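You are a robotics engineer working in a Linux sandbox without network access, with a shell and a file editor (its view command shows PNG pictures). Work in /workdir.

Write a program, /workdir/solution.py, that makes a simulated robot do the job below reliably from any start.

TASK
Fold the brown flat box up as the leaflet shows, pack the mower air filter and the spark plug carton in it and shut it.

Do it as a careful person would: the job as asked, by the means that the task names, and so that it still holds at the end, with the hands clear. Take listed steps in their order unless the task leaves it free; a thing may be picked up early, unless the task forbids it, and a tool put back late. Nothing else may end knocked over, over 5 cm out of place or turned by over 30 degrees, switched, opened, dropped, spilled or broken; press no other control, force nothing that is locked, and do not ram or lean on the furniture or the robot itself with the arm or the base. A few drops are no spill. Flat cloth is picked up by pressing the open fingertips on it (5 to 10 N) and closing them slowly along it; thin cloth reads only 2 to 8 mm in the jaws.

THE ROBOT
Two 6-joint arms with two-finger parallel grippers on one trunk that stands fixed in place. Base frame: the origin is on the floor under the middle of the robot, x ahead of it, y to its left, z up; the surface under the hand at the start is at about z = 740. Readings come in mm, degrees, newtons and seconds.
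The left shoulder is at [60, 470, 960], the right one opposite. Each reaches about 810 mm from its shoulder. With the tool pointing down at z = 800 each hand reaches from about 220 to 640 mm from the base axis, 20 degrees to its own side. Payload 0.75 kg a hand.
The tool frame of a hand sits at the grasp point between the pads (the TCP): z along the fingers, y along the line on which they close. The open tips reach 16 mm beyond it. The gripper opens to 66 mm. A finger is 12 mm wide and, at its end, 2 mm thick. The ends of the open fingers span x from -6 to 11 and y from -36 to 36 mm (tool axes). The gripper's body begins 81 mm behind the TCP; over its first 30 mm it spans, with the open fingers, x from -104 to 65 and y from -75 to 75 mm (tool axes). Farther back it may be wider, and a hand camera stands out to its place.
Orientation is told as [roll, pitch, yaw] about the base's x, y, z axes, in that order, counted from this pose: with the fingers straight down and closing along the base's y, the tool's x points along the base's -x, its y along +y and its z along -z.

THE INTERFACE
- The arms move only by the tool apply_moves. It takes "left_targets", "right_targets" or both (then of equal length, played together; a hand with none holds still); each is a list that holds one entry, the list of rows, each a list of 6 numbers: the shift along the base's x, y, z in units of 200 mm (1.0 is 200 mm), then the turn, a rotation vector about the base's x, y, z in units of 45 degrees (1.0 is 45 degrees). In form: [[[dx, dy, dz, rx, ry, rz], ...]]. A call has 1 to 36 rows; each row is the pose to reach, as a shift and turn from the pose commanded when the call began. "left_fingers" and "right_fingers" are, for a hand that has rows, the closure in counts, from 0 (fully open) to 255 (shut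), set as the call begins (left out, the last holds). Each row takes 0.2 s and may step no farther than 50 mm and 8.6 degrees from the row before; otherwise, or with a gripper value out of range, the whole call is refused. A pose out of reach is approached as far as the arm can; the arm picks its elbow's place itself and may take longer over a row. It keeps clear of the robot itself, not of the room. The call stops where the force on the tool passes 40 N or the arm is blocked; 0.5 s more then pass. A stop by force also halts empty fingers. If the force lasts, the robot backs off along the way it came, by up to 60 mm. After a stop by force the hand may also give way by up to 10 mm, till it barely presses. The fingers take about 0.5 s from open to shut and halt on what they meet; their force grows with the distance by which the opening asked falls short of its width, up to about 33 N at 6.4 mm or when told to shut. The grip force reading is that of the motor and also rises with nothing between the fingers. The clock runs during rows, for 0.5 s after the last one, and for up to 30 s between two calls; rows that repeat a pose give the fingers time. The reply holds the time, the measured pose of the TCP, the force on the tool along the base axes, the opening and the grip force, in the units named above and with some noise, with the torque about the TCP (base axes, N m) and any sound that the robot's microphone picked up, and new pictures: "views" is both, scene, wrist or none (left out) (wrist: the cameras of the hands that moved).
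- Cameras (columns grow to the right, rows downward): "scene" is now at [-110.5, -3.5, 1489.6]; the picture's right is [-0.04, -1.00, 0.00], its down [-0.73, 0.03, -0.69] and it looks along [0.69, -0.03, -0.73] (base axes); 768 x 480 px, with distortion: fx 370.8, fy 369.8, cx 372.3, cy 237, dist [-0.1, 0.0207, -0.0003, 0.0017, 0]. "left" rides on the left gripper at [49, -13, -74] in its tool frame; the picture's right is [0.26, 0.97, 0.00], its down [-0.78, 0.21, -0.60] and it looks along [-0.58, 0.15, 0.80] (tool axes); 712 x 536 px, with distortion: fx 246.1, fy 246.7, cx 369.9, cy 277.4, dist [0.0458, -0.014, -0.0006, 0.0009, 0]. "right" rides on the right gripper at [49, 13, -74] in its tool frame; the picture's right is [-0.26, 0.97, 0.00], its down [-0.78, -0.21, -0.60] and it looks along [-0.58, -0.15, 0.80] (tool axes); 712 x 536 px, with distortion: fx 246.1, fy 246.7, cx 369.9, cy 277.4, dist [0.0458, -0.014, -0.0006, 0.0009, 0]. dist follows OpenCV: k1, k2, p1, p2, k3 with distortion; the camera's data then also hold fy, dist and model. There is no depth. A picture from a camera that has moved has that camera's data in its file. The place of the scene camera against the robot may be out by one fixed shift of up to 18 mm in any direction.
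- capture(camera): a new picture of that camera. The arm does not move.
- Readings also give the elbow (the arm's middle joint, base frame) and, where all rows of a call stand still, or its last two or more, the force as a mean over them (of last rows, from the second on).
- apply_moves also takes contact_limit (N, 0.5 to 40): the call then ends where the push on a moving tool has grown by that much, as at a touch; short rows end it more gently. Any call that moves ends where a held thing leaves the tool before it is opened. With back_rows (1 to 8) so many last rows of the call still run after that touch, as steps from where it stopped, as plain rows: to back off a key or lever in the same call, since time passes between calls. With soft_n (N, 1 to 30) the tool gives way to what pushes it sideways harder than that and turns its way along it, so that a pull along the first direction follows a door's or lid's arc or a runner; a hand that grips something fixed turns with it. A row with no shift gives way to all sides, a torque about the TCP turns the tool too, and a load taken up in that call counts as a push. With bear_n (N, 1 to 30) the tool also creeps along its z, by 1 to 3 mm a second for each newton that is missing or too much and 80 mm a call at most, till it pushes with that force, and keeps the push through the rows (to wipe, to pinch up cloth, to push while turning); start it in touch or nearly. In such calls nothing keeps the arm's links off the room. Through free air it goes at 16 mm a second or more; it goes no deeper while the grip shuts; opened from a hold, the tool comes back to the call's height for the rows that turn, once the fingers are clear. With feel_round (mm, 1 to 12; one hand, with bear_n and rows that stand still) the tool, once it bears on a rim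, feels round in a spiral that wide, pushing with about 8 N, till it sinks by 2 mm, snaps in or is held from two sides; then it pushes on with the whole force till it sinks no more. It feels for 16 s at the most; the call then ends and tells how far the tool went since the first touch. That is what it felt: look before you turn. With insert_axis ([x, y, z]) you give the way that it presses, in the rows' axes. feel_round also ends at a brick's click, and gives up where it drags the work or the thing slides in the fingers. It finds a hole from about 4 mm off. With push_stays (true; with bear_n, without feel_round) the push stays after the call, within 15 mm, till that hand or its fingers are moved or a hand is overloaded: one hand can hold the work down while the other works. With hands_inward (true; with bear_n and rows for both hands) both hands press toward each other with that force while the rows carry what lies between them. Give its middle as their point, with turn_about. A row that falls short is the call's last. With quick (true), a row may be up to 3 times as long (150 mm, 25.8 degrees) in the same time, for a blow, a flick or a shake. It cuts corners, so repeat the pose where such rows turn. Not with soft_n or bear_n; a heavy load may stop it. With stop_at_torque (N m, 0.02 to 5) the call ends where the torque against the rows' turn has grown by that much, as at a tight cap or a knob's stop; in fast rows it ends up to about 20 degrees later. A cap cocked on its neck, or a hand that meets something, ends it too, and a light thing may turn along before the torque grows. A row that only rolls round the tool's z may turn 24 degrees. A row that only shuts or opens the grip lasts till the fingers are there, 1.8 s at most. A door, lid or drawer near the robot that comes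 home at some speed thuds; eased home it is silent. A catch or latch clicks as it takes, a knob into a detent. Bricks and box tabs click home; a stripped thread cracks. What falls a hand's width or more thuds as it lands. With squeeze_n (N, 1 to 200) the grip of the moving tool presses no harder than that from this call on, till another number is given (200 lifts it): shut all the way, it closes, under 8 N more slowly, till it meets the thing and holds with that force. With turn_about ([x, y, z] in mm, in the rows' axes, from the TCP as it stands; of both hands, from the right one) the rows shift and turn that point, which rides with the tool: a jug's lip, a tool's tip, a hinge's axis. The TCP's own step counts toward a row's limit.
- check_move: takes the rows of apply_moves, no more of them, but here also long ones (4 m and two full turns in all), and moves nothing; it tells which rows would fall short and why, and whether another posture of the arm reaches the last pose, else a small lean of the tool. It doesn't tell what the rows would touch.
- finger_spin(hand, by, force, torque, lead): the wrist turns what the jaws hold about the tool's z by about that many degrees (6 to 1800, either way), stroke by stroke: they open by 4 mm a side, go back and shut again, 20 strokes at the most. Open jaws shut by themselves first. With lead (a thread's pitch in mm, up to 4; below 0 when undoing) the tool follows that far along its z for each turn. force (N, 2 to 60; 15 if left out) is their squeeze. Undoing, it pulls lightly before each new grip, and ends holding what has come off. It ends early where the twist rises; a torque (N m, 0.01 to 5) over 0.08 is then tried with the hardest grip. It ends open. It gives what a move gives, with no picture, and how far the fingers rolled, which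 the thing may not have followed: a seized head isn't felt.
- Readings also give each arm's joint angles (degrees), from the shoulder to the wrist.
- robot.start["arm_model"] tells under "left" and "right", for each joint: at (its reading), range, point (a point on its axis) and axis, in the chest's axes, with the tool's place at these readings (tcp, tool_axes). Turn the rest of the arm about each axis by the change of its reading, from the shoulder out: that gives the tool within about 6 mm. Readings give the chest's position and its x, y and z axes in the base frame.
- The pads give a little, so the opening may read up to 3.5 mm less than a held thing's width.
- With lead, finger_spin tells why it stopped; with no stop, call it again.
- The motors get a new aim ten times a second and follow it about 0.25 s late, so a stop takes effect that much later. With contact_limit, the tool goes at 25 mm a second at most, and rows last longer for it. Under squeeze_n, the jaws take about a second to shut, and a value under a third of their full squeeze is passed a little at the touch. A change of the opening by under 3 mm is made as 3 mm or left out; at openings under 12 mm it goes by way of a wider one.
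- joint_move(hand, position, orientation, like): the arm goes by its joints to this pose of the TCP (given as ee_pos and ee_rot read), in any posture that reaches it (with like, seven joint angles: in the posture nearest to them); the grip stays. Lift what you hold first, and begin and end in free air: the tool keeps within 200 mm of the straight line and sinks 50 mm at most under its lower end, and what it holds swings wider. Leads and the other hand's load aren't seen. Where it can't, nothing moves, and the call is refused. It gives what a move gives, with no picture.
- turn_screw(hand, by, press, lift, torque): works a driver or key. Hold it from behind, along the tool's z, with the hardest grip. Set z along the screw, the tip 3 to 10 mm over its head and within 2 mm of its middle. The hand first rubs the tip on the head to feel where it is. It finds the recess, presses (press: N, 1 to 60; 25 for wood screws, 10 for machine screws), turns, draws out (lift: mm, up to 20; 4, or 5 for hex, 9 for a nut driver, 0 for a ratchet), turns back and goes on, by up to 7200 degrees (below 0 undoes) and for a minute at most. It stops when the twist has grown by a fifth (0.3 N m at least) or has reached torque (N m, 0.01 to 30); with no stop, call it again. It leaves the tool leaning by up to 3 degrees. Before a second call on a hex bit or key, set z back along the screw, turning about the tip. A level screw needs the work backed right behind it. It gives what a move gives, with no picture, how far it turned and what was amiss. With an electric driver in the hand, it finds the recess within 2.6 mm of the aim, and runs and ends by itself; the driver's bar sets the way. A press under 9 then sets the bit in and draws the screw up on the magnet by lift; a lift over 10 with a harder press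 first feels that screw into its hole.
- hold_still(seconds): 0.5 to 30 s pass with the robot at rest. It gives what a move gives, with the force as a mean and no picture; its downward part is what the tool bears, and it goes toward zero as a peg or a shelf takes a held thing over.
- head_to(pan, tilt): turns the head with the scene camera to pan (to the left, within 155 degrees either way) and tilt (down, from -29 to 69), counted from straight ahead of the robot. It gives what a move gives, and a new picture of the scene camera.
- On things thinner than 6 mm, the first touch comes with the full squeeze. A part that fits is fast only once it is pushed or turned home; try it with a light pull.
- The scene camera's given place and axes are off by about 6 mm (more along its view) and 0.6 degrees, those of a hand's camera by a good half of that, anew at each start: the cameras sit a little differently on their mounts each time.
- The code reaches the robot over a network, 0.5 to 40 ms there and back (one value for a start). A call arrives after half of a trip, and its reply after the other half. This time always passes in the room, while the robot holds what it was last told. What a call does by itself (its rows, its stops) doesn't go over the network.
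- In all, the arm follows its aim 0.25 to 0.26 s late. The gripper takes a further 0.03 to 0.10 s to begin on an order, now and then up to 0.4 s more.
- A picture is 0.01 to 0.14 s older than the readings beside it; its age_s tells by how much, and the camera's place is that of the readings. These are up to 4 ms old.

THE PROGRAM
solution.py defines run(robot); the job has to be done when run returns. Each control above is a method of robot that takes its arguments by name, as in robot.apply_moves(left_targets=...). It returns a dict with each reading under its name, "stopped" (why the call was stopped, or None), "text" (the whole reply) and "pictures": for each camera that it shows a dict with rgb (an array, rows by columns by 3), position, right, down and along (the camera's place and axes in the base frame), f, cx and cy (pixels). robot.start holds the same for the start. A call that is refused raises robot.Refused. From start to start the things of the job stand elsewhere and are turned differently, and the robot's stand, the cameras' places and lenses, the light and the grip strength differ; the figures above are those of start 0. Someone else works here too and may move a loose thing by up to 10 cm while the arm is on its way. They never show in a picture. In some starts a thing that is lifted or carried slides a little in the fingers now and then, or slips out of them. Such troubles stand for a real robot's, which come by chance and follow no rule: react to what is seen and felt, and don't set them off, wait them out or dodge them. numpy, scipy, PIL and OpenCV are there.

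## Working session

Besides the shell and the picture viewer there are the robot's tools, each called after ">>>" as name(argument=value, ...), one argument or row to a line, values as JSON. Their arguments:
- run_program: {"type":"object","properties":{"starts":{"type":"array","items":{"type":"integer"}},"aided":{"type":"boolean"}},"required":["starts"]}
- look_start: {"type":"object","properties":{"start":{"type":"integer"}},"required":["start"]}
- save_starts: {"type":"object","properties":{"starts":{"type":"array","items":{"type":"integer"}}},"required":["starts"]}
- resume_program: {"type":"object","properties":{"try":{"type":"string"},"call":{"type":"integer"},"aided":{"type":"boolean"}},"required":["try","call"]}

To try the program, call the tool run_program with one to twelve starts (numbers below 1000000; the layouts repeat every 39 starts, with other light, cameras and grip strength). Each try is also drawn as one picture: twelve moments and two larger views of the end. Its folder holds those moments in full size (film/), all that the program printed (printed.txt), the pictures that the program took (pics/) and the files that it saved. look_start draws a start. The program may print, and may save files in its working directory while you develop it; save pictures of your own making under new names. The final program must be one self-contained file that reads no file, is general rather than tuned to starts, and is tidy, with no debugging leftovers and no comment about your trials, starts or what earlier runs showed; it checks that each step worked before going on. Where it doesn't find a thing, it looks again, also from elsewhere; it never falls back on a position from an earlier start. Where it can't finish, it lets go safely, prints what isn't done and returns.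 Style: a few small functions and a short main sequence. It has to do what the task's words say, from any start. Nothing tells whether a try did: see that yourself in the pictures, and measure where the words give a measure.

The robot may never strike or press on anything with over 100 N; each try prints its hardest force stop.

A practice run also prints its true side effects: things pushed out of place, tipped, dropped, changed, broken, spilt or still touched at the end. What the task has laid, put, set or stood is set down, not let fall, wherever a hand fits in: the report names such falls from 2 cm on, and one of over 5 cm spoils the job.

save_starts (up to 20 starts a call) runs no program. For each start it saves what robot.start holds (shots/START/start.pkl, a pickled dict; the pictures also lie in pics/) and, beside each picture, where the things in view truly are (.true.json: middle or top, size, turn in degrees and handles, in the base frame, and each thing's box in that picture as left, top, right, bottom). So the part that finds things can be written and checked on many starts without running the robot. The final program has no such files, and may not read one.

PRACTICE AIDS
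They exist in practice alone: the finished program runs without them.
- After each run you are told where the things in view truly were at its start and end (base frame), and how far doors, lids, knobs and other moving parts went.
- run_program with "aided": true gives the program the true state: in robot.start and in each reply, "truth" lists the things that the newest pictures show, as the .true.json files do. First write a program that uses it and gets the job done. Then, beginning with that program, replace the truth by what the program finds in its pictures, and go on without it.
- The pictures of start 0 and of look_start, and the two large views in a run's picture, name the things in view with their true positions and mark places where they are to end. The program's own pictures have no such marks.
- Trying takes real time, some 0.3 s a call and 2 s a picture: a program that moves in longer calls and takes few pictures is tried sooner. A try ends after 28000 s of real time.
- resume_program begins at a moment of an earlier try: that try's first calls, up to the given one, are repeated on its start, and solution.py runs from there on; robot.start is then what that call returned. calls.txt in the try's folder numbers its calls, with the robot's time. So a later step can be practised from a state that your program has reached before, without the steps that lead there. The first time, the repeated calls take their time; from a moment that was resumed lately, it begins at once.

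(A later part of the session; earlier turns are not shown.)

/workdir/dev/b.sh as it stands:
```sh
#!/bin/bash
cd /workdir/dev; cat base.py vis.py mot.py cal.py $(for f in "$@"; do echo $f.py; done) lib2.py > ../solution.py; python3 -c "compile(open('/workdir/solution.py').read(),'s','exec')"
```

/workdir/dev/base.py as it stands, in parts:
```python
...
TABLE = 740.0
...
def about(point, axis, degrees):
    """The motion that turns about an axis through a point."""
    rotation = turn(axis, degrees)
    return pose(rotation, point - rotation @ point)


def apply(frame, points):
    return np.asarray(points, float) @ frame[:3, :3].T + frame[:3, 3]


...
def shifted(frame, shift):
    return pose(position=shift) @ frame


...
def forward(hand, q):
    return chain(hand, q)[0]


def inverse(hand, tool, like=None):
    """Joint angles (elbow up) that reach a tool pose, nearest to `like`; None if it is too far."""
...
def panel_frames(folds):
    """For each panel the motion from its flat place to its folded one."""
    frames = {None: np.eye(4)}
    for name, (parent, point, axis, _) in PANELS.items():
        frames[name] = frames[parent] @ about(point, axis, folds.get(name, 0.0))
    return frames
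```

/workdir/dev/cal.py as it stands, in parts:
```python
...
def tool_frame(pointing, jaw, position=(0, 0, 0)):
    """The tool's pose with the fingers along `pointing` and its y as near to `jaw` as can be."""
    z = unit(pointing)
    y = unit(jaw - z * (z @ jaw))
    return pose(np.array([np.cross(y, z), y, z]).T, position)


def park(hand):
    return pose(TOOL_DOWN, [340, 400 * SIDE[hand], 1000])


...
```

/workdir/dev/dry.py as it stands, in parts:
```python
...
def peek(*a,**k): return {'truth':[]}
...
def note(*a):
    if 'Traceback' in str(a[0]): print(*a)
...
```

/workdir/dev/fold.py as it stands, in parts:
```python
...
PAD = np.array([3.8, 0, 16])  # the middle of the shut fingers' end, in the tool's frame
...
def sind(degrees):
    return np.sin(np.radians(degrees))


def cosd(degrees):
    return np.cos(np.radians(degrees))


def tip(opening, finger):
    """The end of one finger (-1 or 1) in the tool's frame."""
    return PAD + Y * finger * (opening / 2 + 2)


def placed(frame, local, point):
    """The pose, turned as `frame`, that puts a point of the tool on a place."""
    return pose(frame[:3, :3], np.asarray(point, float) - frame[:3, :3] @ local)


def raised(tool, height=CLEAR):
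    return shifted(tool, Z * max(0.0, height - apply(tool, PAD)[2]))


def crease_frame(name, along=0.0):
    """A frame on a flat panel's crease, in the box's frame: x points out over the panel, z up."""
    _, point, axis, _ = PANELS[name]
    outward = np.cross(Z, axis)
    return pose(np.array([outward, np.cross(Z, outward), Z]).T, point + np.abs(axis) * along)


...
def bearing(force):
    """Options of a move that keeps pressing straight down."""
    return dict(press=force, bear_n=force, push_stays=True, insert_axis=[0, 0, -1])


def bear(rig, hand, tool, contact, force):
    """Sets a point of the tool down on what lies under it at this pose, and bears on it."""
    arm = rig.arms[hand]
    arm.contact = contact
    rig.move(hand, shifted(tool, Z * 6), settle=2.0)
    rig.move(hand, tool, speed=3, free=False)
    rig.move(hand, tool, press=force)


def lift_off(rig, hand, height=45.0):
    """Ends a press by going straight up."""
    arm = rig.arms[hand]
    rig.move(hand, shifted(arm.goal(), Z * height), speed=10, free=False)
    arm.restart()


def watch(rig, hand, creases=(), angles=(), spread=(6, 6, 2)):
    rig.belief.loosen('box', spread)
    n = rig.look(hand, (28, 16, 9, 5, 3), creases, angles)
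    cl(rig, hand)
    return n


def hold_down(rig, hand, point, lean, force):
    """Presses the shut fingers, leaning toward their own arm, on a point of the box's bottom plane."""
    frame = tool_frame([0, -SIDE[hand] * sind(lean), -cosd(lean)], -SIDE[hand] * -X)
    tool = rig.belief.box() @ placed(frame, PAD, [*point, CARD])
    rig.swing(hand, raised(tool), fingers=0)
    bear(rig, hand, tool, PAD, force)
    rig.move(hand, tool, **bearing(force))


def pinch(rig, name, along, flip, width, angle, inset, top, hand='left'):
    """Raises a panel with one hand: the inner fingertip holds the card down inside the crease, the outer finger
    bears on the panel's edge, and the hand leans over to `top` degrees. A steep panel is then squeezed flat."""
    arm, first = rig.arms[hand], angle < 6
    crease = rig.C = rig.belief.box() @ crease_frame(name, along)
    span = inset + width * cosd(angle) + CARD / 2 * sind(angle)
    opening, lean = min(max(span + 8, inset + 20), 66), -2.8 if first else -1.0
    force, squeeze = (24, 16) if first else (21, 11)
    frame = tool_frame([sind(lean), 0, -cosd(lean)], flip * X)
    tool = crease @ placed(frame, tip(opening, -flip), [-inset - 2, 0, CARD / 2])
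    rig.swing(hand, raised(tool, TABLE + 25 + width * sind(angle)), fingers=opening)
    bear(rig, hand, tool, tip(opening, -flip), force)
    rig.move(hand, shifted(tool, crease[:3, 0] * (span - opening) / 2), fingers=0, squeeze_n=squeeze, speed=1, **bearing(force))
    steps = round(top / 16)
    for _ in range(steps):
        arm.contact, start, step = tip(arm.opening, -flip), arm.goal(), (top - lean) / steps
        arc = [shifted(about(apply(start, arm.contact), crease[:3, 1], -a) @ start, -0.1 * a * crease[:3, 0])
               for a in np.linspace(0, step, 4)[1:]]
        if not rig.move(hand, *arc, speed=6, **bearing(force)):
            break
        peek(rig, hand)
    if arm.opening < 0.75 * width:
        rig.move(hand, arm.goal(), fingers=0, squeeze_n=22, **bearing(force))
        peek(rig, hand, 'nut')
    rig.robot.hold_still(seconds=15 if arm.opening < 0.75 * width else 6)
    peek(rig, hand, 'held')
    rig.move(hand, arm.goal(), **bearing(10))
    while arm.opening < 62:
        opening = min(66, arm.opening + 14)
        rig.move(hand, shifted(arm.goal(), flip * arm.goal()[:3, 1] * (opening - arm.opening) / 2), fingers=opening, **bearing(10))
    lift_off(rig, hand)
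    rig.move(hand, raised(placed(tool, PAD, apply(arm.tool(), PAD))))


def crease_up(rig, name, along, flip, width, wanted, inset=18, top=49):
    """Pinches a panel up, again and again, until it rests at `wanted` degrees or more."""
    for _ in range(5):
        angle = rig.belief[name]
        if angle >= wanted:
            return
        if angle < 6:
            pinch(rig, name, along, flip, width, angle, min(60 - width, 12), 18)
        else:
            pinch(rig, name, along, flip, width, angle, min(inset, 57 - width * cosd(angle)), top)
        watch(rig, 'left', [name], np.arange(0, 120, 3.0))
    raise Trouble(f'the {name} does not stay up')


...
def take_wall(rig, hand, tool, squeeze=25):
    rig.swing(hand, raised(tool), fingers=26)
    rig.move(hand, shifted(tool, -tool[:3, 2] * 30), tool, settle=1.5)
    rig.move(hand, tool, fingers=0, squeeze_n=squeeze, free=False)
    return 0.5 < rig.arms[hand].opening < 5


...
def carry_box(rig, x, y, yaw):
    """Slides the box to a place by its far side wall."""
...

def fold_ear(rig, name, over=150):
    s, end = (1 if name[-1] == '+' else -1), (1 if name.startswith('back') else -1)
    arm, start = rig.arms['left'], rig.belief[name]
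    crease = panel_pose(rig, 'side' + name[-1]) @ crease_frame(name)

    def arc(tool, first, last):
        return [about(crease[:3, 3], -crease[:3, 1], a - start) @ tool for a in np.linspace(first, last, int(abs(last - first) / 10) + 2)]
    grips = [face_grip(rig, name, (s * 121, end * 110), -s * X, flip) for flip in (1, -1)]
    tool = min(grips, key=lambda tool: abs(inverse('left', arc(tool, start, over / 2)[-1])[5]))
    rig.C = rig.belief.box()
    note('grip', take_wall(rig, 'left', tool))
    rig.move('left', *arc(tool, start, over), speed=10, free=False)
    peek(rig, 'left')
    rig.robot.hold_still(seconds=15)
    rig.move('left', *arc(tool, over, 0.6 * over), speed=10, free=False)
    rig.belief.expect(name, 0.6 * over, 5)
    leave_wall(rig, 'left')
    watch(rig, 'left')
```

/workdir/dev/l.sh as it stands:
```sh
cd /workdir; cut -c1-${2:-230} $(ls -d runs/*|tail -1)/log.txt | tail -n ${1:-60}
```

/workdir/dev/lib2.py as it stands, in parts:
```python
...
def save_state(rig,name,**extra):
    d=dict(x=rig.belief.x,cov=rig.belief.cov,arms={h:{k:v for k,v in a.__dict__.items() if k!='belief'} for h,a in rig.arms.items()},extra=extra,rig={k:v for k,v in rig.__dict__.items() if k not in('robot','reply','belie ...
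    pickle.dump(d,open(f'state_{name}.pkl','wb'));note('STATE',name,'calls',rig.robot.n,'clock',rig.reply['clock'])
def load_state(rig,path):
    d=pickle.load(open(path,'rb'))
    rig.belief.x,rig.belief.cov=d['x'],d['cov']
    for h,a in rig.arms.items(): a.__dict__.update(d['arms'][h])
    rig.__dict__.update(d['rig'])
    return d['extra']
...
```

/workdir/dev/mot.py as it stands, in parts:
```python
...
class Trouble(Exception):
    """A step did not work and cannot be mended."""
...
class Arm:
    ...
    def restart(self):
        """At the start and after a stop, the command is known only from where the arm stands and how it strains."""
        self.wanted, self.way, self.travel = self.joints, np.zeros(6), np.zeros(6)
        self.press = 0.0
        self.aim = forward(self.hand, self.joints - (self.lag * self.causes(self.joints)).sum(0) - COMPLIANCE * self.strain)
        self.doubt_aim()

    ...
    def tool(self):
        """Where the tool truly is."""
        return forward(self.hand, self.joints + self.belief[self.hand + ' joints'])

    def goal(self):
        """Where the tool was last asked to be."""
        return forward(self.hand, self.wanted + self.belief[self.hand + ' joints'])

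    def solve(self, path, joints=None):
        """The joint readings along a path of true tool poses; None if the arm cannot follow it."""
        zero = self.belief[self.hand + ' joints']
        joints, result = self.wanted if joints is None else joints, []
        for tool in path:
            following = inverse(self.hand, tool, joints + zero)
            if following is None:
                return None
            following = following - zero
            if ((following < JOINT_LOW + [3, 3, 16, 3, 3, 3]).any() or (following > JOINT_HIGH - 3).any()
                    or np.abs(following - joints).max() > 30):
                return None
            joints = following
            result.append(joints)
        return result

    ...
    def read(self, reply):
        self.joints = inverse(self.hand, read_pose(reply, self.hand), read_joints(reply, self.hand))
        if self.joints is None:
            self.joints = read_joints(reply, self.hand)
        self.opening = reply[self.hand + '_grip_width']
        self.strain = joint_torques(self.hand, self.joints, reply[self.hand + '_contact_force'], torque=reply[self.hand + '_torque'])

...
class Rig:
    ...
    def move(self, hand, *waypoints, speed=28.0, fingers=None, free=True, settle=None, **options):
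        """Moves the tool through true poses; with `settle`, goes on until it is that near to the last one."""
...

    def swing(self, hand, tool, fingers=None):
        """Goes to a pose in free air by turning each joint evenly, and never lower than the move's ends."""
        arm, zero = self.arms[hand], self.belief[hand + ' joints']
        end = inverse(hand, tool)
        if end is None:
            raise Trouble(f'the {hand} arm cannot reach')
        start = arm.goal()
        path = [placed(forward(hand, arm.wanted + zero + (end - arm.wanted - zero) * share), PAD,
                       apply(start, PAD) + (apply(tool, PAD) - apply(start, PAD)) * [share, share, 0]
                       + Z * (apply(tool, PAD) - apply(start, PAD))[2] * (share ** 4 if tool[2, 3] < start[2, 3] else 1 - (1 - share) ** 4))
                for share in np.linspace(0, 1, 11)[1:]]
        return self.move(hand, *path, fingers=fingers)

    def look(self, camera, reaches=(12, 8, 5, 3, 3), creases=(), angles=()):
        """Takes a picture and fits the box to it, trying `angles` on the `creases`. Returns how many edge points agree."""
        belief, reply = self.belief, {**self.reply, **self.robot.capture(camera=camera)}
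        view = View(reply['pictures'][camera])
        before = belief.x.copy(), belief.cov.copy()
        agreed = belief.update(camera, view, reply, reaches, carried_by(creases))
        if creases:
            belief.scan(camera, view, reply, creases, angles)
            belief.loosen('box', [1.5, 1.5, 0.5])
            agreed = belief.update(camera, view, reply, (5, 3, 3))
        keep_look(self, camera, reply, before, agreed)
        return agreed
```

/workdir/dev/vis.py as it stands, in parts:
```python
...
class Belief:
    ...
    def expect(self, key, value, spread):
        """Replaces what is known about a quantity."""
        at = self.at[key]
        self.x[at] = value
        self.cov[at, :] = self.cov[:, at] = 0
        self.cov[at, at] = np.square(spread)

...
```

>>> resume_program(
  try="runs/032_start4",
  call=166,
  aided=true,
)

```text
start 4: the program ran to its end; ended at 323 s after 15 calls; force stops 0; side effects: spares box is still touched; picture: runs/034_start4/film.png
truly, at the start (base frame, mm): brown flat box middle [303.0, 89.0, 741.0], turned 20.0 degrees; mower air filter middle [387.0, -162.0, 750.0], turned -9.0 degrees; brown flat box inside top [302.0, 91.0, 743.0], turned 20.0 degrees; spark plug carton middle [323.0, -303.0, 751.0], turned -81.0 degrees; brown flat box right side middle [412.0, 129.0, 741.0], turned to 0.0 degrees (shut 90.0, open 0.0); brown flat box front wall middle [340.0, -11.0, 741.0], turned to -0.0 degrees (shut 90.0, open 0.0); brown flat box wall top middle [349.0, -37.0, 741.0], turned to -0.0 degrees (shut 90.0, open 0.0); brown flat box right front ear middle [449.0, 28.0, 741.0], turned to -0.0 degrees (shut 90.0, open 0.0); brown flat box back wall middle [266.0, 189.0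, 741.0], turned to -0.0 degrees (shut 90.0, open 0.0); brown flat box inner wall middle [359.0, -62.0, 741.0], turned to -0.0 degrees (shut 90.0, open 0.0); brown flat box left side middle [194.0, 49.0, 741.0], turned to 0.0 degrees (shut 90.0, open 0.0); brown flat box right back ear middle [375.0, 228.0, 741.0], turned to 0.0 degrees (shut 90.0, open 0.0); brown flat box left front ear middle [231.0, -52.0, 741.0], turned to -0.0 degrees (shut 90.0, open 0.0); leaflet middle [635.0, 157.0, 873.0], turned -86.0 degrees; brown flat box lid middle [231.0, 284.0, 741.0], turned to -0.0 degrees (shut 90.0, open 0.0); brown flat box right lid wing middle [330.0, 323.0, 741.0], turned to 0.0 degrees (shut 90.0, open 0.0)
truly, at the end (base frame, mm): brown flat box middle [391.0, 198.0, 741.0], turned 2.0 degrees; mower air filter middle [387.0, -162.0, 750.0], turned -9.0 degrees; brown flat box inside top [391.0, 199.0, 743.0], turned 2.0 degrees; spark plug carton middle [323.0, -303.0, 751.0], turned -81.0 degrees; brown flat box left side middle [297.0, 195.0, 766.0], turned to 82.5 degrees (shut 90.0, open 0.0); brown flat box left front ear middle [300.0, 87.0, 766.0], turned to -0.5 degrees (shut 90.0, open 0.0); brown flat box left back ear middle [293.0, 300.0, 766.0], turned to -0.4 degrees (shut 90.0, open 0.0); brown flat box front wall middle [395.0, 91.0, 742.0], turned to 0.1 degrees (shut 90.0, open 0.0); brown flat box back wall middle [388.0, 304.0, 741.0], turned to 0.0 degrees (shut 90.0, open 0.0); brown flat box wall top middle [395.0, 64.0, 742.0], turned to 0.3 degrees (shut 90.0, open 0.0); brown flat box inner wall middle [396.0, 36.0, 742.0], turned to 0.3 degrees (shut 90.0, open 0.0); brown flat box right side middle [486.0, 201.0, 766.0],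 turned to 82.7 degrees (shut 90.0, open 0.0); brown flat box right front ear middle [489.0, 93.0, 766.0], turned to -0.1 degrees (shut 90.0, open 0.0); brown flat box left lid wing middle [279.0, 405.0, 742.0], turned to 0.8 degrees (shut 90.0, open 0.0); brown flat box right back ear middle [482.0, 306.0, 766.0], turned to 0.3 degrees (shut 90.0, open 0.0); brown flat box lid middle [385.0, 405.0, 741.0], turned to 0.0 degrees (shut 90.0, open 0.0)
truly, parts that move: brown flat box right side turns from 90 (shut) to 0 (open) degrees: 0 at the start, 0 to 82.8 on the way, 82.7 at the end; brown flat box front wall turns from 90 (shut) to 0 (open) degrees: -0 at the start, -0 to 0.2 on the way, 0.1 at the end; brown flat box wall top turns from 90 (shut) to 0 (open) degrees: -0 at the start, -0 to 0.3 on the way, 0.3 at the end; brown flat box right front ear turns from 90 (shut) to 0 (open) degrees: -0 at the start, -0.1 to -0 on the way, -0.1 at the end; brown flat box back wall turns from 90 (shut) to 0 (open) degrees: -0 at the start, -1.3 to 0.4 on the way, 0 at the end; brown flat box inner wall turns from 90 (shut) to 0 (open) degrees: -0 at the start, -0 to 0.3 on the way, 0.3 at the end; brown flat box left side turns from 90 (shut) to 0 (open) degrees: 0 at the start, 0 to 82.7 on the way, 82.5 at the end; brown flat box right back ear turns from 90 (shut) to 0 (open) degrees: 0 at the start, 0 to 0.3 on the way, 0.3 at the end
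```

```bash
cd /workdir; dev/l.sh 30 170; python3 - <<'E'
import pickle,cv2,numpy as np
L=pickle.load(open('/workdir/runs/033_start4/log.pkl','rb'));M=pickle.load(open('/workdir/runs/029_start4/log.pkl','rb'))
a=L[7]['reply']['pictures']['left']['rgb'];b=M[18]['reply']['pictures']['left']['rgb'];c=L[1]['reply']['pictures']['left']['rgb']
im=np.hstack([cv2.resize(np.ascontiguousarray(x[215:305,410:500,::-1]),None,fx=5,fy=5,interpolation=cv2.INTER_CUBIC) for x in (a,c,b)])
cv2.imwrite('/workdir/tmp/v.png',np.clip(255*(im/255)**0.6,0,255))
E
```

```text
l tips [37.7  7.5 63.7] [-7.   6.5 15. ] z [ 42.2   1.2 -38.8] err [-1.4  0.1 -2.1] P 0 F [-5.  5. -5.] w 66.1 0.1 t 301.6
PEEK 0 plain 301.6 [390.0, 198.0, 757.0] 2 t3 back=-1.3 side+=82.8 side-=82.6
l tips [36.8  6.9 52.7] [-7.6  6.1  4.3] z [ 42.2   1.3 -38.8] err [-2.2 -0.4  1. ] P 0 F [ 6. -4.  6.] w 65.7 0.1 t 303.3
l tips [36.1  7.  51.6] [-8.1  6.1  3.6] z [ 42.1   1.4 -38.8] err [-2.8 -0.4  0.2] P 6 F [ 5. -4.  8.] w 65.2 0.0 t 304.4
l tips [34.9  7.5 51.4] [-9.6  6.8  3.7] z [ 41.9   1.6 -39.1] err [-4.1  0.1  0.2] P 6 F [ 4. -4.  8.] w 65.3 0.2 t 309.6
l tips [36.8  7.2 63.8] [-7.8  6.4 15. ] z [ 42.2   1.2 -38.7] err [-2.3 -0.1 -2.1] P 0 F [-5.  5. -5.] w 66.1 0.1 t 311.1
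PEEK 1 rock x 311.1 [390.0, 197.0, 757.0] 2 t3 back=-1.3 side+=82.7 side-=82.5
l tips [36.2  7.5 52.3] [-8.4  6.5  3.9] z [ 42.1   1.2 -38.8] err [-2.9  0.1  0.7] P 0 F [ 5. -5.  5.] w 65.9 0.0 t 312.8
l tips [35.7  7.7 51.2] [-8.5  6.7  3.4] z [ 42.    1.3 -38.9] err [-3.2  0.3 -0.1] P 6 F [ 3. -2.  8.] w 65.2 0.1 t 313.9
l tips [51.9  6.3 28.8] [-8.2  5.9  3.1] z [ 22.5   1.6 -52.7] err [-3.4 -0.7  0.2] P 6 F [-5.  3.  5.] w 65.3 0.0 t 316.7
PEEK 2 upright 316.7 [391.0, 198.0, 741.0] 2 t0 side+=82.7 side-=82.5 wing-=0.8
l tips [35.6  7.6 52. ] [-8.6  6.8  4. ] z [ 42.1   1.7 -38.8] err [-3.2  0.2  0.6] P 6 F [ 6. -5.  9.] w 65.2 0.0 t 319.4
l tips [36.2  7.7 63.9] [-8.4  7.1 15.1] z [ 42.2   1.6 -38.7] err [-2.9  0.3 -2. ] P 0 F [-4.  5. -4.] w 66.1 0.1 t 320.9
PEEK 3 rock y 320.9 [391.0, 198.0, 742.0] 2 t0 side+=82.7 side-=82.5 wing-=0.8
l tips [35.   8.  52.5] [-9.3  7.3  4.3] z [ 42.2   1.7 -38.8] err [-3.9  0.6  0.9] P 0 F [ 6. -5.  6.] w 65.5 0.1 t 322.7[ WARN:0@0.083] global loadsave.cpp:1063 imwrite_ Unsupported depth image for selected encoder is fallbacked to CV_8U.
```

View /workdir/tmp/v.png

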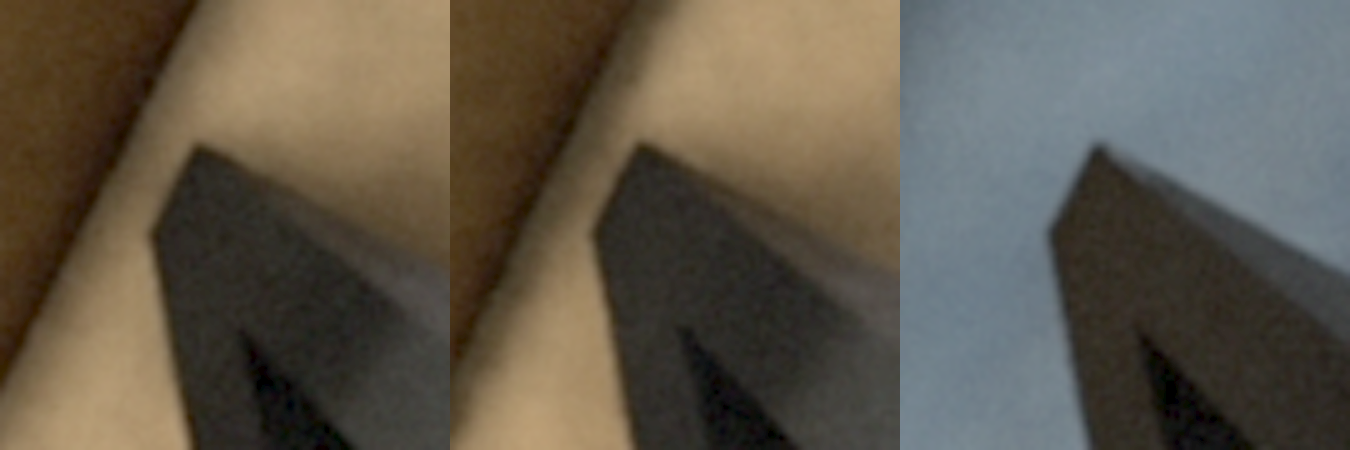

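```bash
cd /workdir && python3 - <<'E'
s=open('/workdir/dev/fold.py').read()
a=s.index("    rig.move(hand, arm.goal(), **bearing(10))");b=s.index("def crease_up")
s=s[:a]+'''    rig.move(hand, arm.goal(), **bearing(7))
    while arm.opening < 62:
        opening = min(66, arm.opening + 14)
        rig.move(hand, shifted(arm.goal(), flip * arm.goal()[:3, 1] * (opening - arm.opening) / 2), fingers=opening, **bearing(7))
    arm.contact = tip(66, -flip)
    if top > 20:
        rig.move(hand, *pivot(arm, crease[:3, 1], top - 20), speed=8, **bearing(7))
    lift_off(rig, hand)
    rig.move(hand, raised(placed(tool, PAD, apply(arm.tool(), PAD))))


'''+s[b:]
s=s.replace('''def hold_down''','''def pivot(arm, axis, degrees):
    """Poses that turn the tool about the point with which it bears."""
    start = arm.goal()
    return [about(apply(start, arm.contact), axis, degrees * share) @ start for share in np.linspace(0, 1, 5)[1:]]


def hold_down''')
s=s.replace('''        arm.contact, start, step = tip(arm.opening, -flip), arm.goal(), (top - lean) / steps
        arc = [shifted(about(apply(start, arm.contact), crease[:3, 1], -a) @ start, -0.1 * a * crease[:3, 0])
               for a in np.linspace(0, step, 4)[1:]]
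        if not rig.move(hand, *arc, speed=6, **bearing(force)):''','''        arm.contact = tip(arm.opening, -flip)
        if not rig.move(hand, *pivot(arm, crease[:3, 1], (lean - top) / steps), speed=6, **bearing(force)):''')
s=s.replace("over=150","over=160").replace("0.6 * over","0.56 * over")
s=s.replace("fingers=0, squeeze_n=22,","fingers=0, squeeze_n=18,")
open('/workdir/dev/fold.py','w').write(s)
E
cat > dev/e15.py <<'E'
def main(rig):
    load_state(rig,'/workdir/runs/032_start4/state_c.pkl')
    arm=rig.arms['left'];arm.read(rig.robot.start);arm.restart();arm.contact=tip(66,1)
    rig.move('left',*pivot(arm,Y,-29),speed=8,**bearing(7));lift_off(rig,'left')
    rig.move('left',raised(placed(tool_frame(-Z,X*-1),PAD,apply(arm.tool(),PAD))))
    rig.belief.expect('box',[388,197,1],[5,5,2])
    watch(rig,'left')
    for s,x in (('+',-50),('-',70)):
        hold_down(rig,'right',(x,-168),35,10)
        for name in ('front ear'+s,'back ear'+s):
            fold_ear(rig,name)
        lift_off(rig,'right')
    rig.swing('right',park('right'))
    save_state(rig,'d')
    watch(rig,'left')
    for a,top in ((0,18),(8,45)):
        pinch(rig,'rim',0,FL,54.2,a,7,top)
        watch(rig,'left')
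    save_state(rig,'e')
FL=1
E
dev/b.sh h2 fold e15 && python3 dev/dry.py
```

```text
Traceback (most recent call last):
  File "<string>", line 1000, in run
  File "<string>", line 941, in main
  File "<string>", line 923, in fold_ear
  File "<string>", line 890, in take_wall
  File "<string>", line 667, in swing
  File "<string>", line 646, in move
Trouble: the left arm cannot follow its path

dry ok
```

```bash
cd /workdir && python3 - <<'E'
s=open('/workdir/dev/mot.py').read()
s=s.replace('''            if following is None:
                return None
''','''            if following is None:
                note('Traceback: too far', tool[:3, 3], tool[:3, 2])
                return None
''').replace('''> 30):
                return None''','''> 30):
                note('Traceback: limit', joints, following, tool[:3, 3])
                return None''')
open('/workdir/dev/mot.py','w').write(s)
E
dev/b.sh h2 fold e15 && python3 dev/dry.py | head -3
```

```text
Traceback: too far [ 436.3   88.3 1020.6] [-0.1  0.  -1. ]
Traceback (most recent call last):
  File "<string>", line 1002, in run
```

```bash
cd /workdir && python3 - <<'E'
s=open('/workdir/dev/mot.py').read()
a=s.index("    def swing(");b=s.index("    def look(")
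s=s[:a]+'''    def swing(self, hand, tool, *onward, **options):
        """Goes to a pose in free air by turning each joint evenly, never below the move's lower end; then straight on."""
        start, end = self.arms[hand].wanted + self.belief[hand + ' joints'], inverse(hand, tool)
        if end is None:
            raise Trouble(f'the {hand} arm cannot reach')
        path = [forward(hand, start + (end - start) * share) for share in np.linspace(0, 1, 11)]
        floor = min(apply(path[0], PAD)[2], apply(tool, PAD)[2])
        return self.move(hand, *[raised(step, floor) for step in path[1:]], *onward, **options)

'''+s[b:]
open('/workdir/dev/mot.py','w').write(s)
s=open('/workdir/dev/fold.py').read()
s=s.replace("rig.swing(hand, raised(tool, TABLE + 25 + width * sind(angle)), fingers=opening)\n    bear(rig, hand, tool, tip(opening, -flip), force)","bear(rig, hand, tool, tip(opening, -flip), force, opening)")
s=s.replace("    rig.swing(hand, raised(tool), fingers=0)\n    bear(rig, hand, tool, PAD, force)","    bear(rig, hand, tool, PAD, force, 0)")
s=s.replace("def bear(rig, hand, tool, contact, force):","def bear(rig, hand, tool, contact, force, opening):")
s=s.replace("    rig.move(hand, shifted(tool, Z * 6), settle=2.0)","    rig.swing(hand, raised(tool), shifted(tool, Z * 30), fingers=opening)\n    rig.move(hand, shifted(tool, Z * 6), settle=2.0)")
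s=s.replace("""    rig.swing(hand, raised(tool), fingers=26)
    rig.move(hand, shifted(tool, -tool[:3, 2] * 30), tool, settle=1.5)""","""    rig.swing(hand, raised(tool), shifted(tool, -tool[:3, 2] * 30), fingers=26)
    rig.move(hand, tool, settle=1.5)""")
open('/workdir/dev/fold.py','w').write(s)
E
dev/b.sh h2 fold e15 && python3 dev/dry.py | head -8
```

```text
Traceback: limit [  43.    40.2   94.    43.7   32.6 -167.2] [  42.2   39.9   95.7   50.5   31.6 -174.3] [386.7  55.3 769.4]
Traceback (most recent call last):
  File "<string>", line 997, in run
  File "<string>", line 944, in main
  File "<string>", line 848, in pinch
  File "<string>", line 648, in move
Trouble: the left arm cannot follow its path
```

```bash
cd /workdir && python3 - <<'E'
s=open('/workdir/dev/fold.py').read()
s=s.replace("def pinch(rig, name, along, flip, width,","def pinch(rig, name, along, width,")
s=s.replace("    span = inset + width","    flip = np.sign(crease_frame(name)[:2, 0].sum())\n    span = inset + width")
s=s.replace("def crease_up(rig, name, along, flip, width,","def crease_up(rig, name, along, width,").replace("pinch(rig, name, along, flip, width","pinch(rig, name, along, width")
open('/workdir/dev/fold.py','w').write(s)
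E
sed -i "s/pinch(rig,'rim',0,FL,54.2/pinch(rig,'rim',4,54.2/" dev/e15.py; dev/b.sh h2 fold e15 && python3 dev/dry.py | head -8
```

```text
dry ok
```

>>> resume_program(
  try="runs/032_start4",
  call=166,
  aided=true,
)

```text
start 4: the program ran to its end; ended at 578 s after 113 calls; force stops 0; side effects: none; picture: runs/035_start4/film.png
truly, at the start (base frame, mm): brown flat box middle [303.0, 89.0, 741.0], turned 20.0 degrees; mower air filter middle [387.0, -162.0, 750.0], turned -9.0 degrees; brown flat box inside top [302.0, 91.0, 743.0], turned 20.0 degrees; spark plug carton middle [323.0, -303.0, 751.0], turned -81.0 degrees; brown flat box right side middle [412.0, 129.0, 741.0], turned to 0.0 degrees (shut 90.0, open 0.0); brown flat box front wall middle [340.0, -11.0, 741.0], turned to -0.0 degrees (shut 90.0, open 0.0); brown flat box wall top middle [349.0, -37.0, 741.0], turned to -0.0 degrees (shut 90.0, open 0.0); brown flat box right front ear middle [449.0, 28.0, 741.0], turned to -0.0 degrees (shut 90.0, open 0.0); brown flat box back wall middle [266.0, 189.0, 741.0], turned to -0.0 degrees (shut 90.0, open 0.0); brown flat box inner wall middle [359.0, -62.0, 741.0], turned to -0.0 degrees (shut 90.0, open 0.0); brown flat box left side middle [194.0, 49.0, 741.0], turned to 0.0 degrees (shut 90.0, open 0.0); brown flat box right back ear middle [375.0, 228.0, 741.0], turned to 0.0 degrees (shut 90.0, open 0.0); brown flat box left front ear middle [231.0, -52.0, 741.0], turned to -0.0 degrees (shut 90.0, open 0.0); leaflet middle [635.0, 157.0, 873.0], turned -86.0 degrees; brown flat box lid middle [231.0, 284.0, 741.0], turned to -0.0 degrees (shut 90.0, open 0.0); brown flat box right lid wing middle [330.0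, 323.0, 741.0], turned to 0.0 degrees (shut 90.0, open 0.0)
truly, at the end (base frame, mm): brown flat box middle [391.0, 172.0, 742.0], turned 2.0 degrees; mower air filter middle [387.0, -162.0, 750.0], turned -9.0 degrees; brown flat box inside top [391.0, 174.0, 743.0], turned 2.0 degrees; spark plug carton middle [323.0, -303.0, 751.0], turned -81.0 degrees; brown flat box inner wall middle [396.0, 11.0, 742.0], turned to -0.0 degrees (shut 90.0, open 0.0); brown flat box wall top middle [395.0, 38.0, 742.0], turned to 0.6 degrees (shut 90.0, open 0.0); brown flat box front wall middle [394.0, 66.0, 742.0], turned to -0.0 degrees (shut 90.0, open 0.0); brown flat box right front ear middle [460.0, 95.0, 771.0], turned to 88.4 degrees (shut 90.0, open 0.0); brown flat box left front ear middle [327.0, 92.0, 770.0], turned to 89.7 degrees (shut 90.0, open 0.0); brown flat box right side middle [487.0, 175.0, 766.0], turned to 80.4 degrees (shut 90.0, open 0.0); brown flat box left side middle [296.0, 169.0, 766.0], turned to 80.8 degrees (shut 90.0, open 0.0); brown flat box right back ear middle [457.0, 253.0, 770.0], turned to 88.9 degrees (shut 90.0, open 0.0); brown flat box left back ear middle [321.0, 249.0, 770.0], turned to 89.2 degrees (shut 90.0, open 0.0); leaflet middle [635.0, 157.0, 873.0], turned -86.0 degrees; brown flat box back wall middle [388.0, 278.0, 742.0], turned to 0.0 degrees (shut 90.0, open 0.0); brown flat box lid middle [385.0, 379.0, 741.0], turned to -0.0 degrees (shut 90.0, open 0.0)
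truly, parts that move: brown flat box right side turns from 90 (shut) to 0 (open) degrees: 0 at the start, 0 to 83.4 on the way, 80.4 at the end; brown flat box front wall turns from 90 (shut) to 0 (open) degrees: -0 at the start, -2.1 to 0.2 on the way, -0 at the end; brown flat box wall top turns from 90 (shut) to 0 (open) degrees: -0 at the start, -0.1 to 12.8 on the way, 0.6 at the end; brown flat box right front ear turns from 90 (shut) to 0 (open) degrees: -0 at the start, -0.1 to 152.8 on the way, 88.4 at the end; brown flat box back wall turns from 90 (shut) to 0 (open) degrees: -0 at the start, -0.6 to 0.5 on the way, 0 at the end; brown flat box inner wall turns from 90 (shut) to 0 (open) degrees: -0 at the start, -0.5 to 14.6 on the way, -0 at the end; brown flat box left side turns from 90 (shut) to 0 (open) degrees: 0 at the start, 0 to 82.7 on the way, 80.8 at the end; brown flat box right back ear turns from 90 (shut) to 0 (open) degrees: 0 at the start, 0 to 149.8 on the way, 88.9 at the end
```

```bash
cd /workdir; dev/l.sh 250 230 | grep -v "P 0 F\|P 7 F" | sed 's/side+=8[0-9.]* //g; s/side-=8[0-9.]* //g'
```

```text
LOOK 0 left 90 (417, 0.7503364973251646) [390.2 198.9   1.7] lid=-2 | TRUE [389.0, 197.0, 742.0] 2 t0 side-=82.7
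  cheat 99 [389.9 196.    1.6]
r tips [-43.6 163.6   6.2] z [  0.5 -33.3 -46.6] err [-1.2 -2.9  2.4] P 10 F [-1. -2. 10.] w 0.0 23.3 t 323.8
r tips [-43.6 163.6   6.1] z [  0.5 -33.3 -46.6] err [-1.2 -2.9  2.3] P 10 F [-1.  0. 12.] w 0.0 23.4 t 324.8
grip True
PEEK 1  341.2 [392.0, 199.0, 741.0] 1 t0 front ear+=152.4 side-=82.7
LOOK 2 left 77 (346, 0.5966356527065828) [392.5 194.5   0.6] front ear+=90 | TRUE [392.0, 199.0, 742.0] 1 t0 front ear+=88.4 side-=82.7
  cheat 77 [392.8 194.9   0.6]
grip True
PEEK 3  379.0 [390.0, 200.0, 742.0] 2 t0 side+=77.4 front ear+=88.4 back ear+=149.1 side-=82.6
LOOK 4 left 67 (315, 0.7774307955485924) [392.4 194.7   1.1] front ear+=88 back ear+=90 | TRUE [391.0, 200.0, 742.0] 2 t0 front ear+=88.4 back ear+=89.2 side-=82.6
  cheat 67 [392.  196.2   1.1]
r tips [  71.5 -162.2    7.9] z [ -0.2  33.2 -46.7] err [0.9 0.7 2.6] P 10 F [-4. -4. 12.] w 0.0 22.7 t 412.8
r tips [  71.4 -161.9    7.5] z [ -0.2  33.1 -46.8] err [0.8 1.  2.3] P 10 F [-3. -4. 11.] w 0.0 23.1 t 413.7
grip True
PEEK 5  430.9 [387.0, 198.0, 742.0] 3 t0 front ear+=88.4 back ear+=89.2 front ear-=153.1
LOOK 6 left 69 (449, 0.5531244868812529) [389.  195.6   1.6] front ear+=88 back ear+=89 front ear-=90 | TRUE [388.0, 198.0, 742.0] 3 t0 front ear+=88.4 back ear+=89.2 front ear-=89.7
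  cheat 69 [388.1 196.1   2. ]
grip True
PEEK 7  471.7 [388.0, 198.0, 741.0] 2 t0 front ear+=88.4 back ear+=89.1 side-=79.3 front ear-=89.7 back ear-=152.9
LOOK 8 left 123 (526, 0.5704331383877745) [388.3 196.1   1.9] front ear+=88 back ear+=89 front ear-=90 back ear-=89 | TRUE [387.0, 198.0, 742.0] 3 t0 front ear+=88.4 back ear+=89.1 front ear
  cheat 120 [388.3 196.3   2. ]
STATE d calls 69 clock 501.7
LOOK 9 left 128 (525, 0.3795055263553829) [388.1 195.2   1.8] front ear+=88 back ear+=89 front ear-=90 back ear-=89 | TRUE [387.0, 197.0, 742.0] 2 t0 front ear+=88.4 back ear+=89.1 front ear
  cheat 131 [387.9 195.5   1.8]
l tips [60.3  5.6 -0.6] [-4.8  5.5  2.1] z [ -2.4   0.3 -57.2] err [1.7 1.6 1. ] P 24 F [-4. -4. 17.] w 65.2 0.1 t 511.3
l tips [54.7  5.6 -0.5] [-4.3  5.6  2.1] z [ -2.5   0.1 -57.2] err [1.6 1.8 1. ] P 24 F [11.  8. 15.] w 59.0 14.3 t 512.6
l tips [50.5  5.9 20.5] [-4.5  5.8  2.5] z [ 17.8  -0.  -54.5] err [0.9 2.1 0.4] P 24 F [-1.  1. 26.] w 57.8 13.5 t 515.1
PEEK 10  515.1 [387.0, 197.0, 742.0] 2 t0 rim=12.8 inner=12.6 front ear+=88.4 back ear+=89.1 front ear-=89.7 back ear-=89.2
PEEK 11 held 515.1 [387.0, 198.0, 742.0] 2 t0 rim=9.2 inner=14.6 front ear+=88.4 back ear+=89.1 front ear-=89.7 back ear-=89.2
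LOOK 12 left 99 (447, 0.6050237914995424) [387.7 195.5   2.1] front ear+=88 back ear+=89 front ear-=90 back ear-=89 | TRUE [387.0, 199.0, 742.0] 3 t0 front ear+=88.4 back ear+=89.0 front ear
  cheat 99 [387.5 195.8   2.2]
l tips [61.5  6.5  1.7] [-4.4  6.4  2. ] z [ -0.2   0.5 -57.3] err [2.3 2.6 0.9] P 21 F [ 9.  6. 19.] w 65.9 0.0 t 538.9
l tips [53.2  6.4  1.5] [-4.   6.3  2.1] z [ -0.5   0.4 -57.3] err [1.1 2.5 0.9] P 21 F [ 3.  3. 13.] w 57.2 8.6 t 540.2
l tips [38.   7.9 11.5] [2.1 8.1 2.3] z [ 14.3   0.2 -55.5] err [-2.5  4.2 -2.1] P 21 F [-5.  1. 20.] w 37.1 1.2 t 542.4
PEEK 13  542.4 [390.0, 193.0, 742.0] 3 t0 front ear+=88.4 back ear+=89.0 front ear-=89.7 back ear-=89.2
l tips [18.5  8.6  2.5] z [ 28.5   0.2 -49.7] err [ -2.    4.7 -11.6] P 21 F [-3.  2. 13.] w 0.0 13.5 t 544.5
PEEK 14  544.5 [392.0, 177.0, 742.0] 2 t0 front ear+=88.4 back ear+=88.9 front ear-=89.7 back ear-=89.2
l tips [24.  10.2  2.3] z [ 41.3   0.6 -39.7] err [  3.6   6.3 -12.4] P 21 F [-6. -1. 24.] w 0.0 13.2 t 546.6
PEEK 15  546.6 [394.0, 171.0, 742.0] 2 t0 front ear+=88.4 back ear+=88.9 front ear-=89.7 back ear-=89.2
l tips [24.  10.3  2.3] z [ 41.3   0.6 -39.7] err [  3.6   6.4 -12.4] P 21 F [-5. -0. 25.] w 0.0 13.0 t 547.6
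PEEK 16 nut 547.6 [394.0, 171.0, 742.0] 2 t0 front ear+=88.4 back ear+=88.9 front ear-=89.7 back ear-=89.2
PEEK 17 held 547.6 [394.0, 171.0, 742.0] 2 t0 front ear+=88.4 back ear+=88.9 front ear-=89.7 back ear-=89.2
LOOK 18 left 12 (428, 1.5079794828295543) [389.9 195.8   2.2] front ear+=88 back ear+=89 front ear-=90 back ear-=89 | TRUE [391.0, 172.0, 742.0] 2 t0 front ear+=88.4 back ear+=88.9 front ear
  cheat 93 [391.7 168.9   1.2]
STATE e calls 113 clock 577.6
```

```bash
cd /workdir && grep " 501.7 s" runs/035_start4/calls.txt
cat > dev/front.py <<'E'


def chain_point(front, upper, inset):
    """A point (box frame) on the inner wall's outer face, `inset` from its edge, at these angles of the front
    wall and of the two creases above it together."""
    return apply(panel_frames({'front': front, 'rim': upper / 2, 'inner': upper / 2})['inner'], [0, -184.7 + inset, 0])


def roll_front(rig):
    arm, box = rig.arms['right'], rig.belief.box()
    rig.C = box

    def at(point, lean, opening, finger):
        return box @ placed(tool_frame([0, sind(lean), -cosd(lean)], Y), PAD + Y * finger * opening / 2, point)

    hold_down(rig, 'left', (0, 30), 35, 20)
    peek(rig, 'scene')
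    bear(rig, 'right', at([0, -196, 1.5], 45, 66, -1), tip(66, -1), 3, 66)
    peek(rig, 'right')
    rig.move('right', at([0, -180, 1.5], 45, 66, -1), speed=4, press=3)
    peek(rig, 'right')
    rig.move('right', *[at(chain_point(a, 8 + a / 4, 5 + a / 4), 45, 66, -1) for a in (10, 20, 30, 40)], speed=8, free=False)
    peek(rig, 'right')
    rig.move('right', *[at(chain_point(a, 8 + a / 4, 15), 45, 30, -1) for a in (50, 60, 70, 80, 90)], speed=8, fingers=30, free=False)
    peek(rig, 'scene')
    rig.move('right', *[at(chain_point(93, a, 15), 45, 30, -1) for a in (40, 50, 60, 70, 80)], speed=8, free=False)
    peek(rig, 'scene')
    rig.robot.hold_still(seconds=10)
    save_state(rig, 'f')
    lift_off(rig, 'left')
    rig.swing('left', raised(rig.arms['left'].goal()), park('left'))
    peek(rig, 'scene')
    point = chain_point(93, 80, 15)
    rig.move('right', at(point, 45, 0, 0), fingers=0, speed=8, free=False)
    rig.move('right', at(point, 10, 0, 0), speed=8, free=False)
    peek(rig, 'scene')
    for opening in (20, 40, 60):
        rig.move('right', at(point, 10, opening, 1), fingers=opening, free=False)
    peek(rig, 'scene')
    for upper, opening in ((100, 58), (120, 50), (140, 38)):
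        rig.move('right', at(chain_point(90, upper, 15), (140 - upper) / 6, opening, 1), fingers=opening, speed=6, free=False)
        peek(rig, 'right')
    rig.move('right', at([0, -78, 20], 0, 0, 0), fingers=0, squeeze_n=200, speed=6, free=False)
    note([l for l in rig.reply['text'].splitlines() if 'sound' in l or 'click' in l], rig.reply.keys())
    peek(rig, 'right')
    rig.move('right', arm.goal(), fingers=30, free=False)
    peek(rig, 'right')
    rig.move('right', raised(arm.goal()))
    watch(rig, 'right')
E
cat > dev/e15.py <<'E'
def main(rig):
    load_state(rig,'/workdir/runs/035_start4/state_d.pkl')
    pinch(rig,'rim',4,54.2,0,6,36)
    watch(rig,'left')
    carry_box(rig,310,120,0)
    save_state(rig,'e')
    roll_front(rig)
    save_state(rig,'g')
E
dev/b.sh h2 fold front e15 && python3 dev/dry.py | head -8
```

```text
235 501.7 s apply_moves
236 501.7 s capture
dry ok
```

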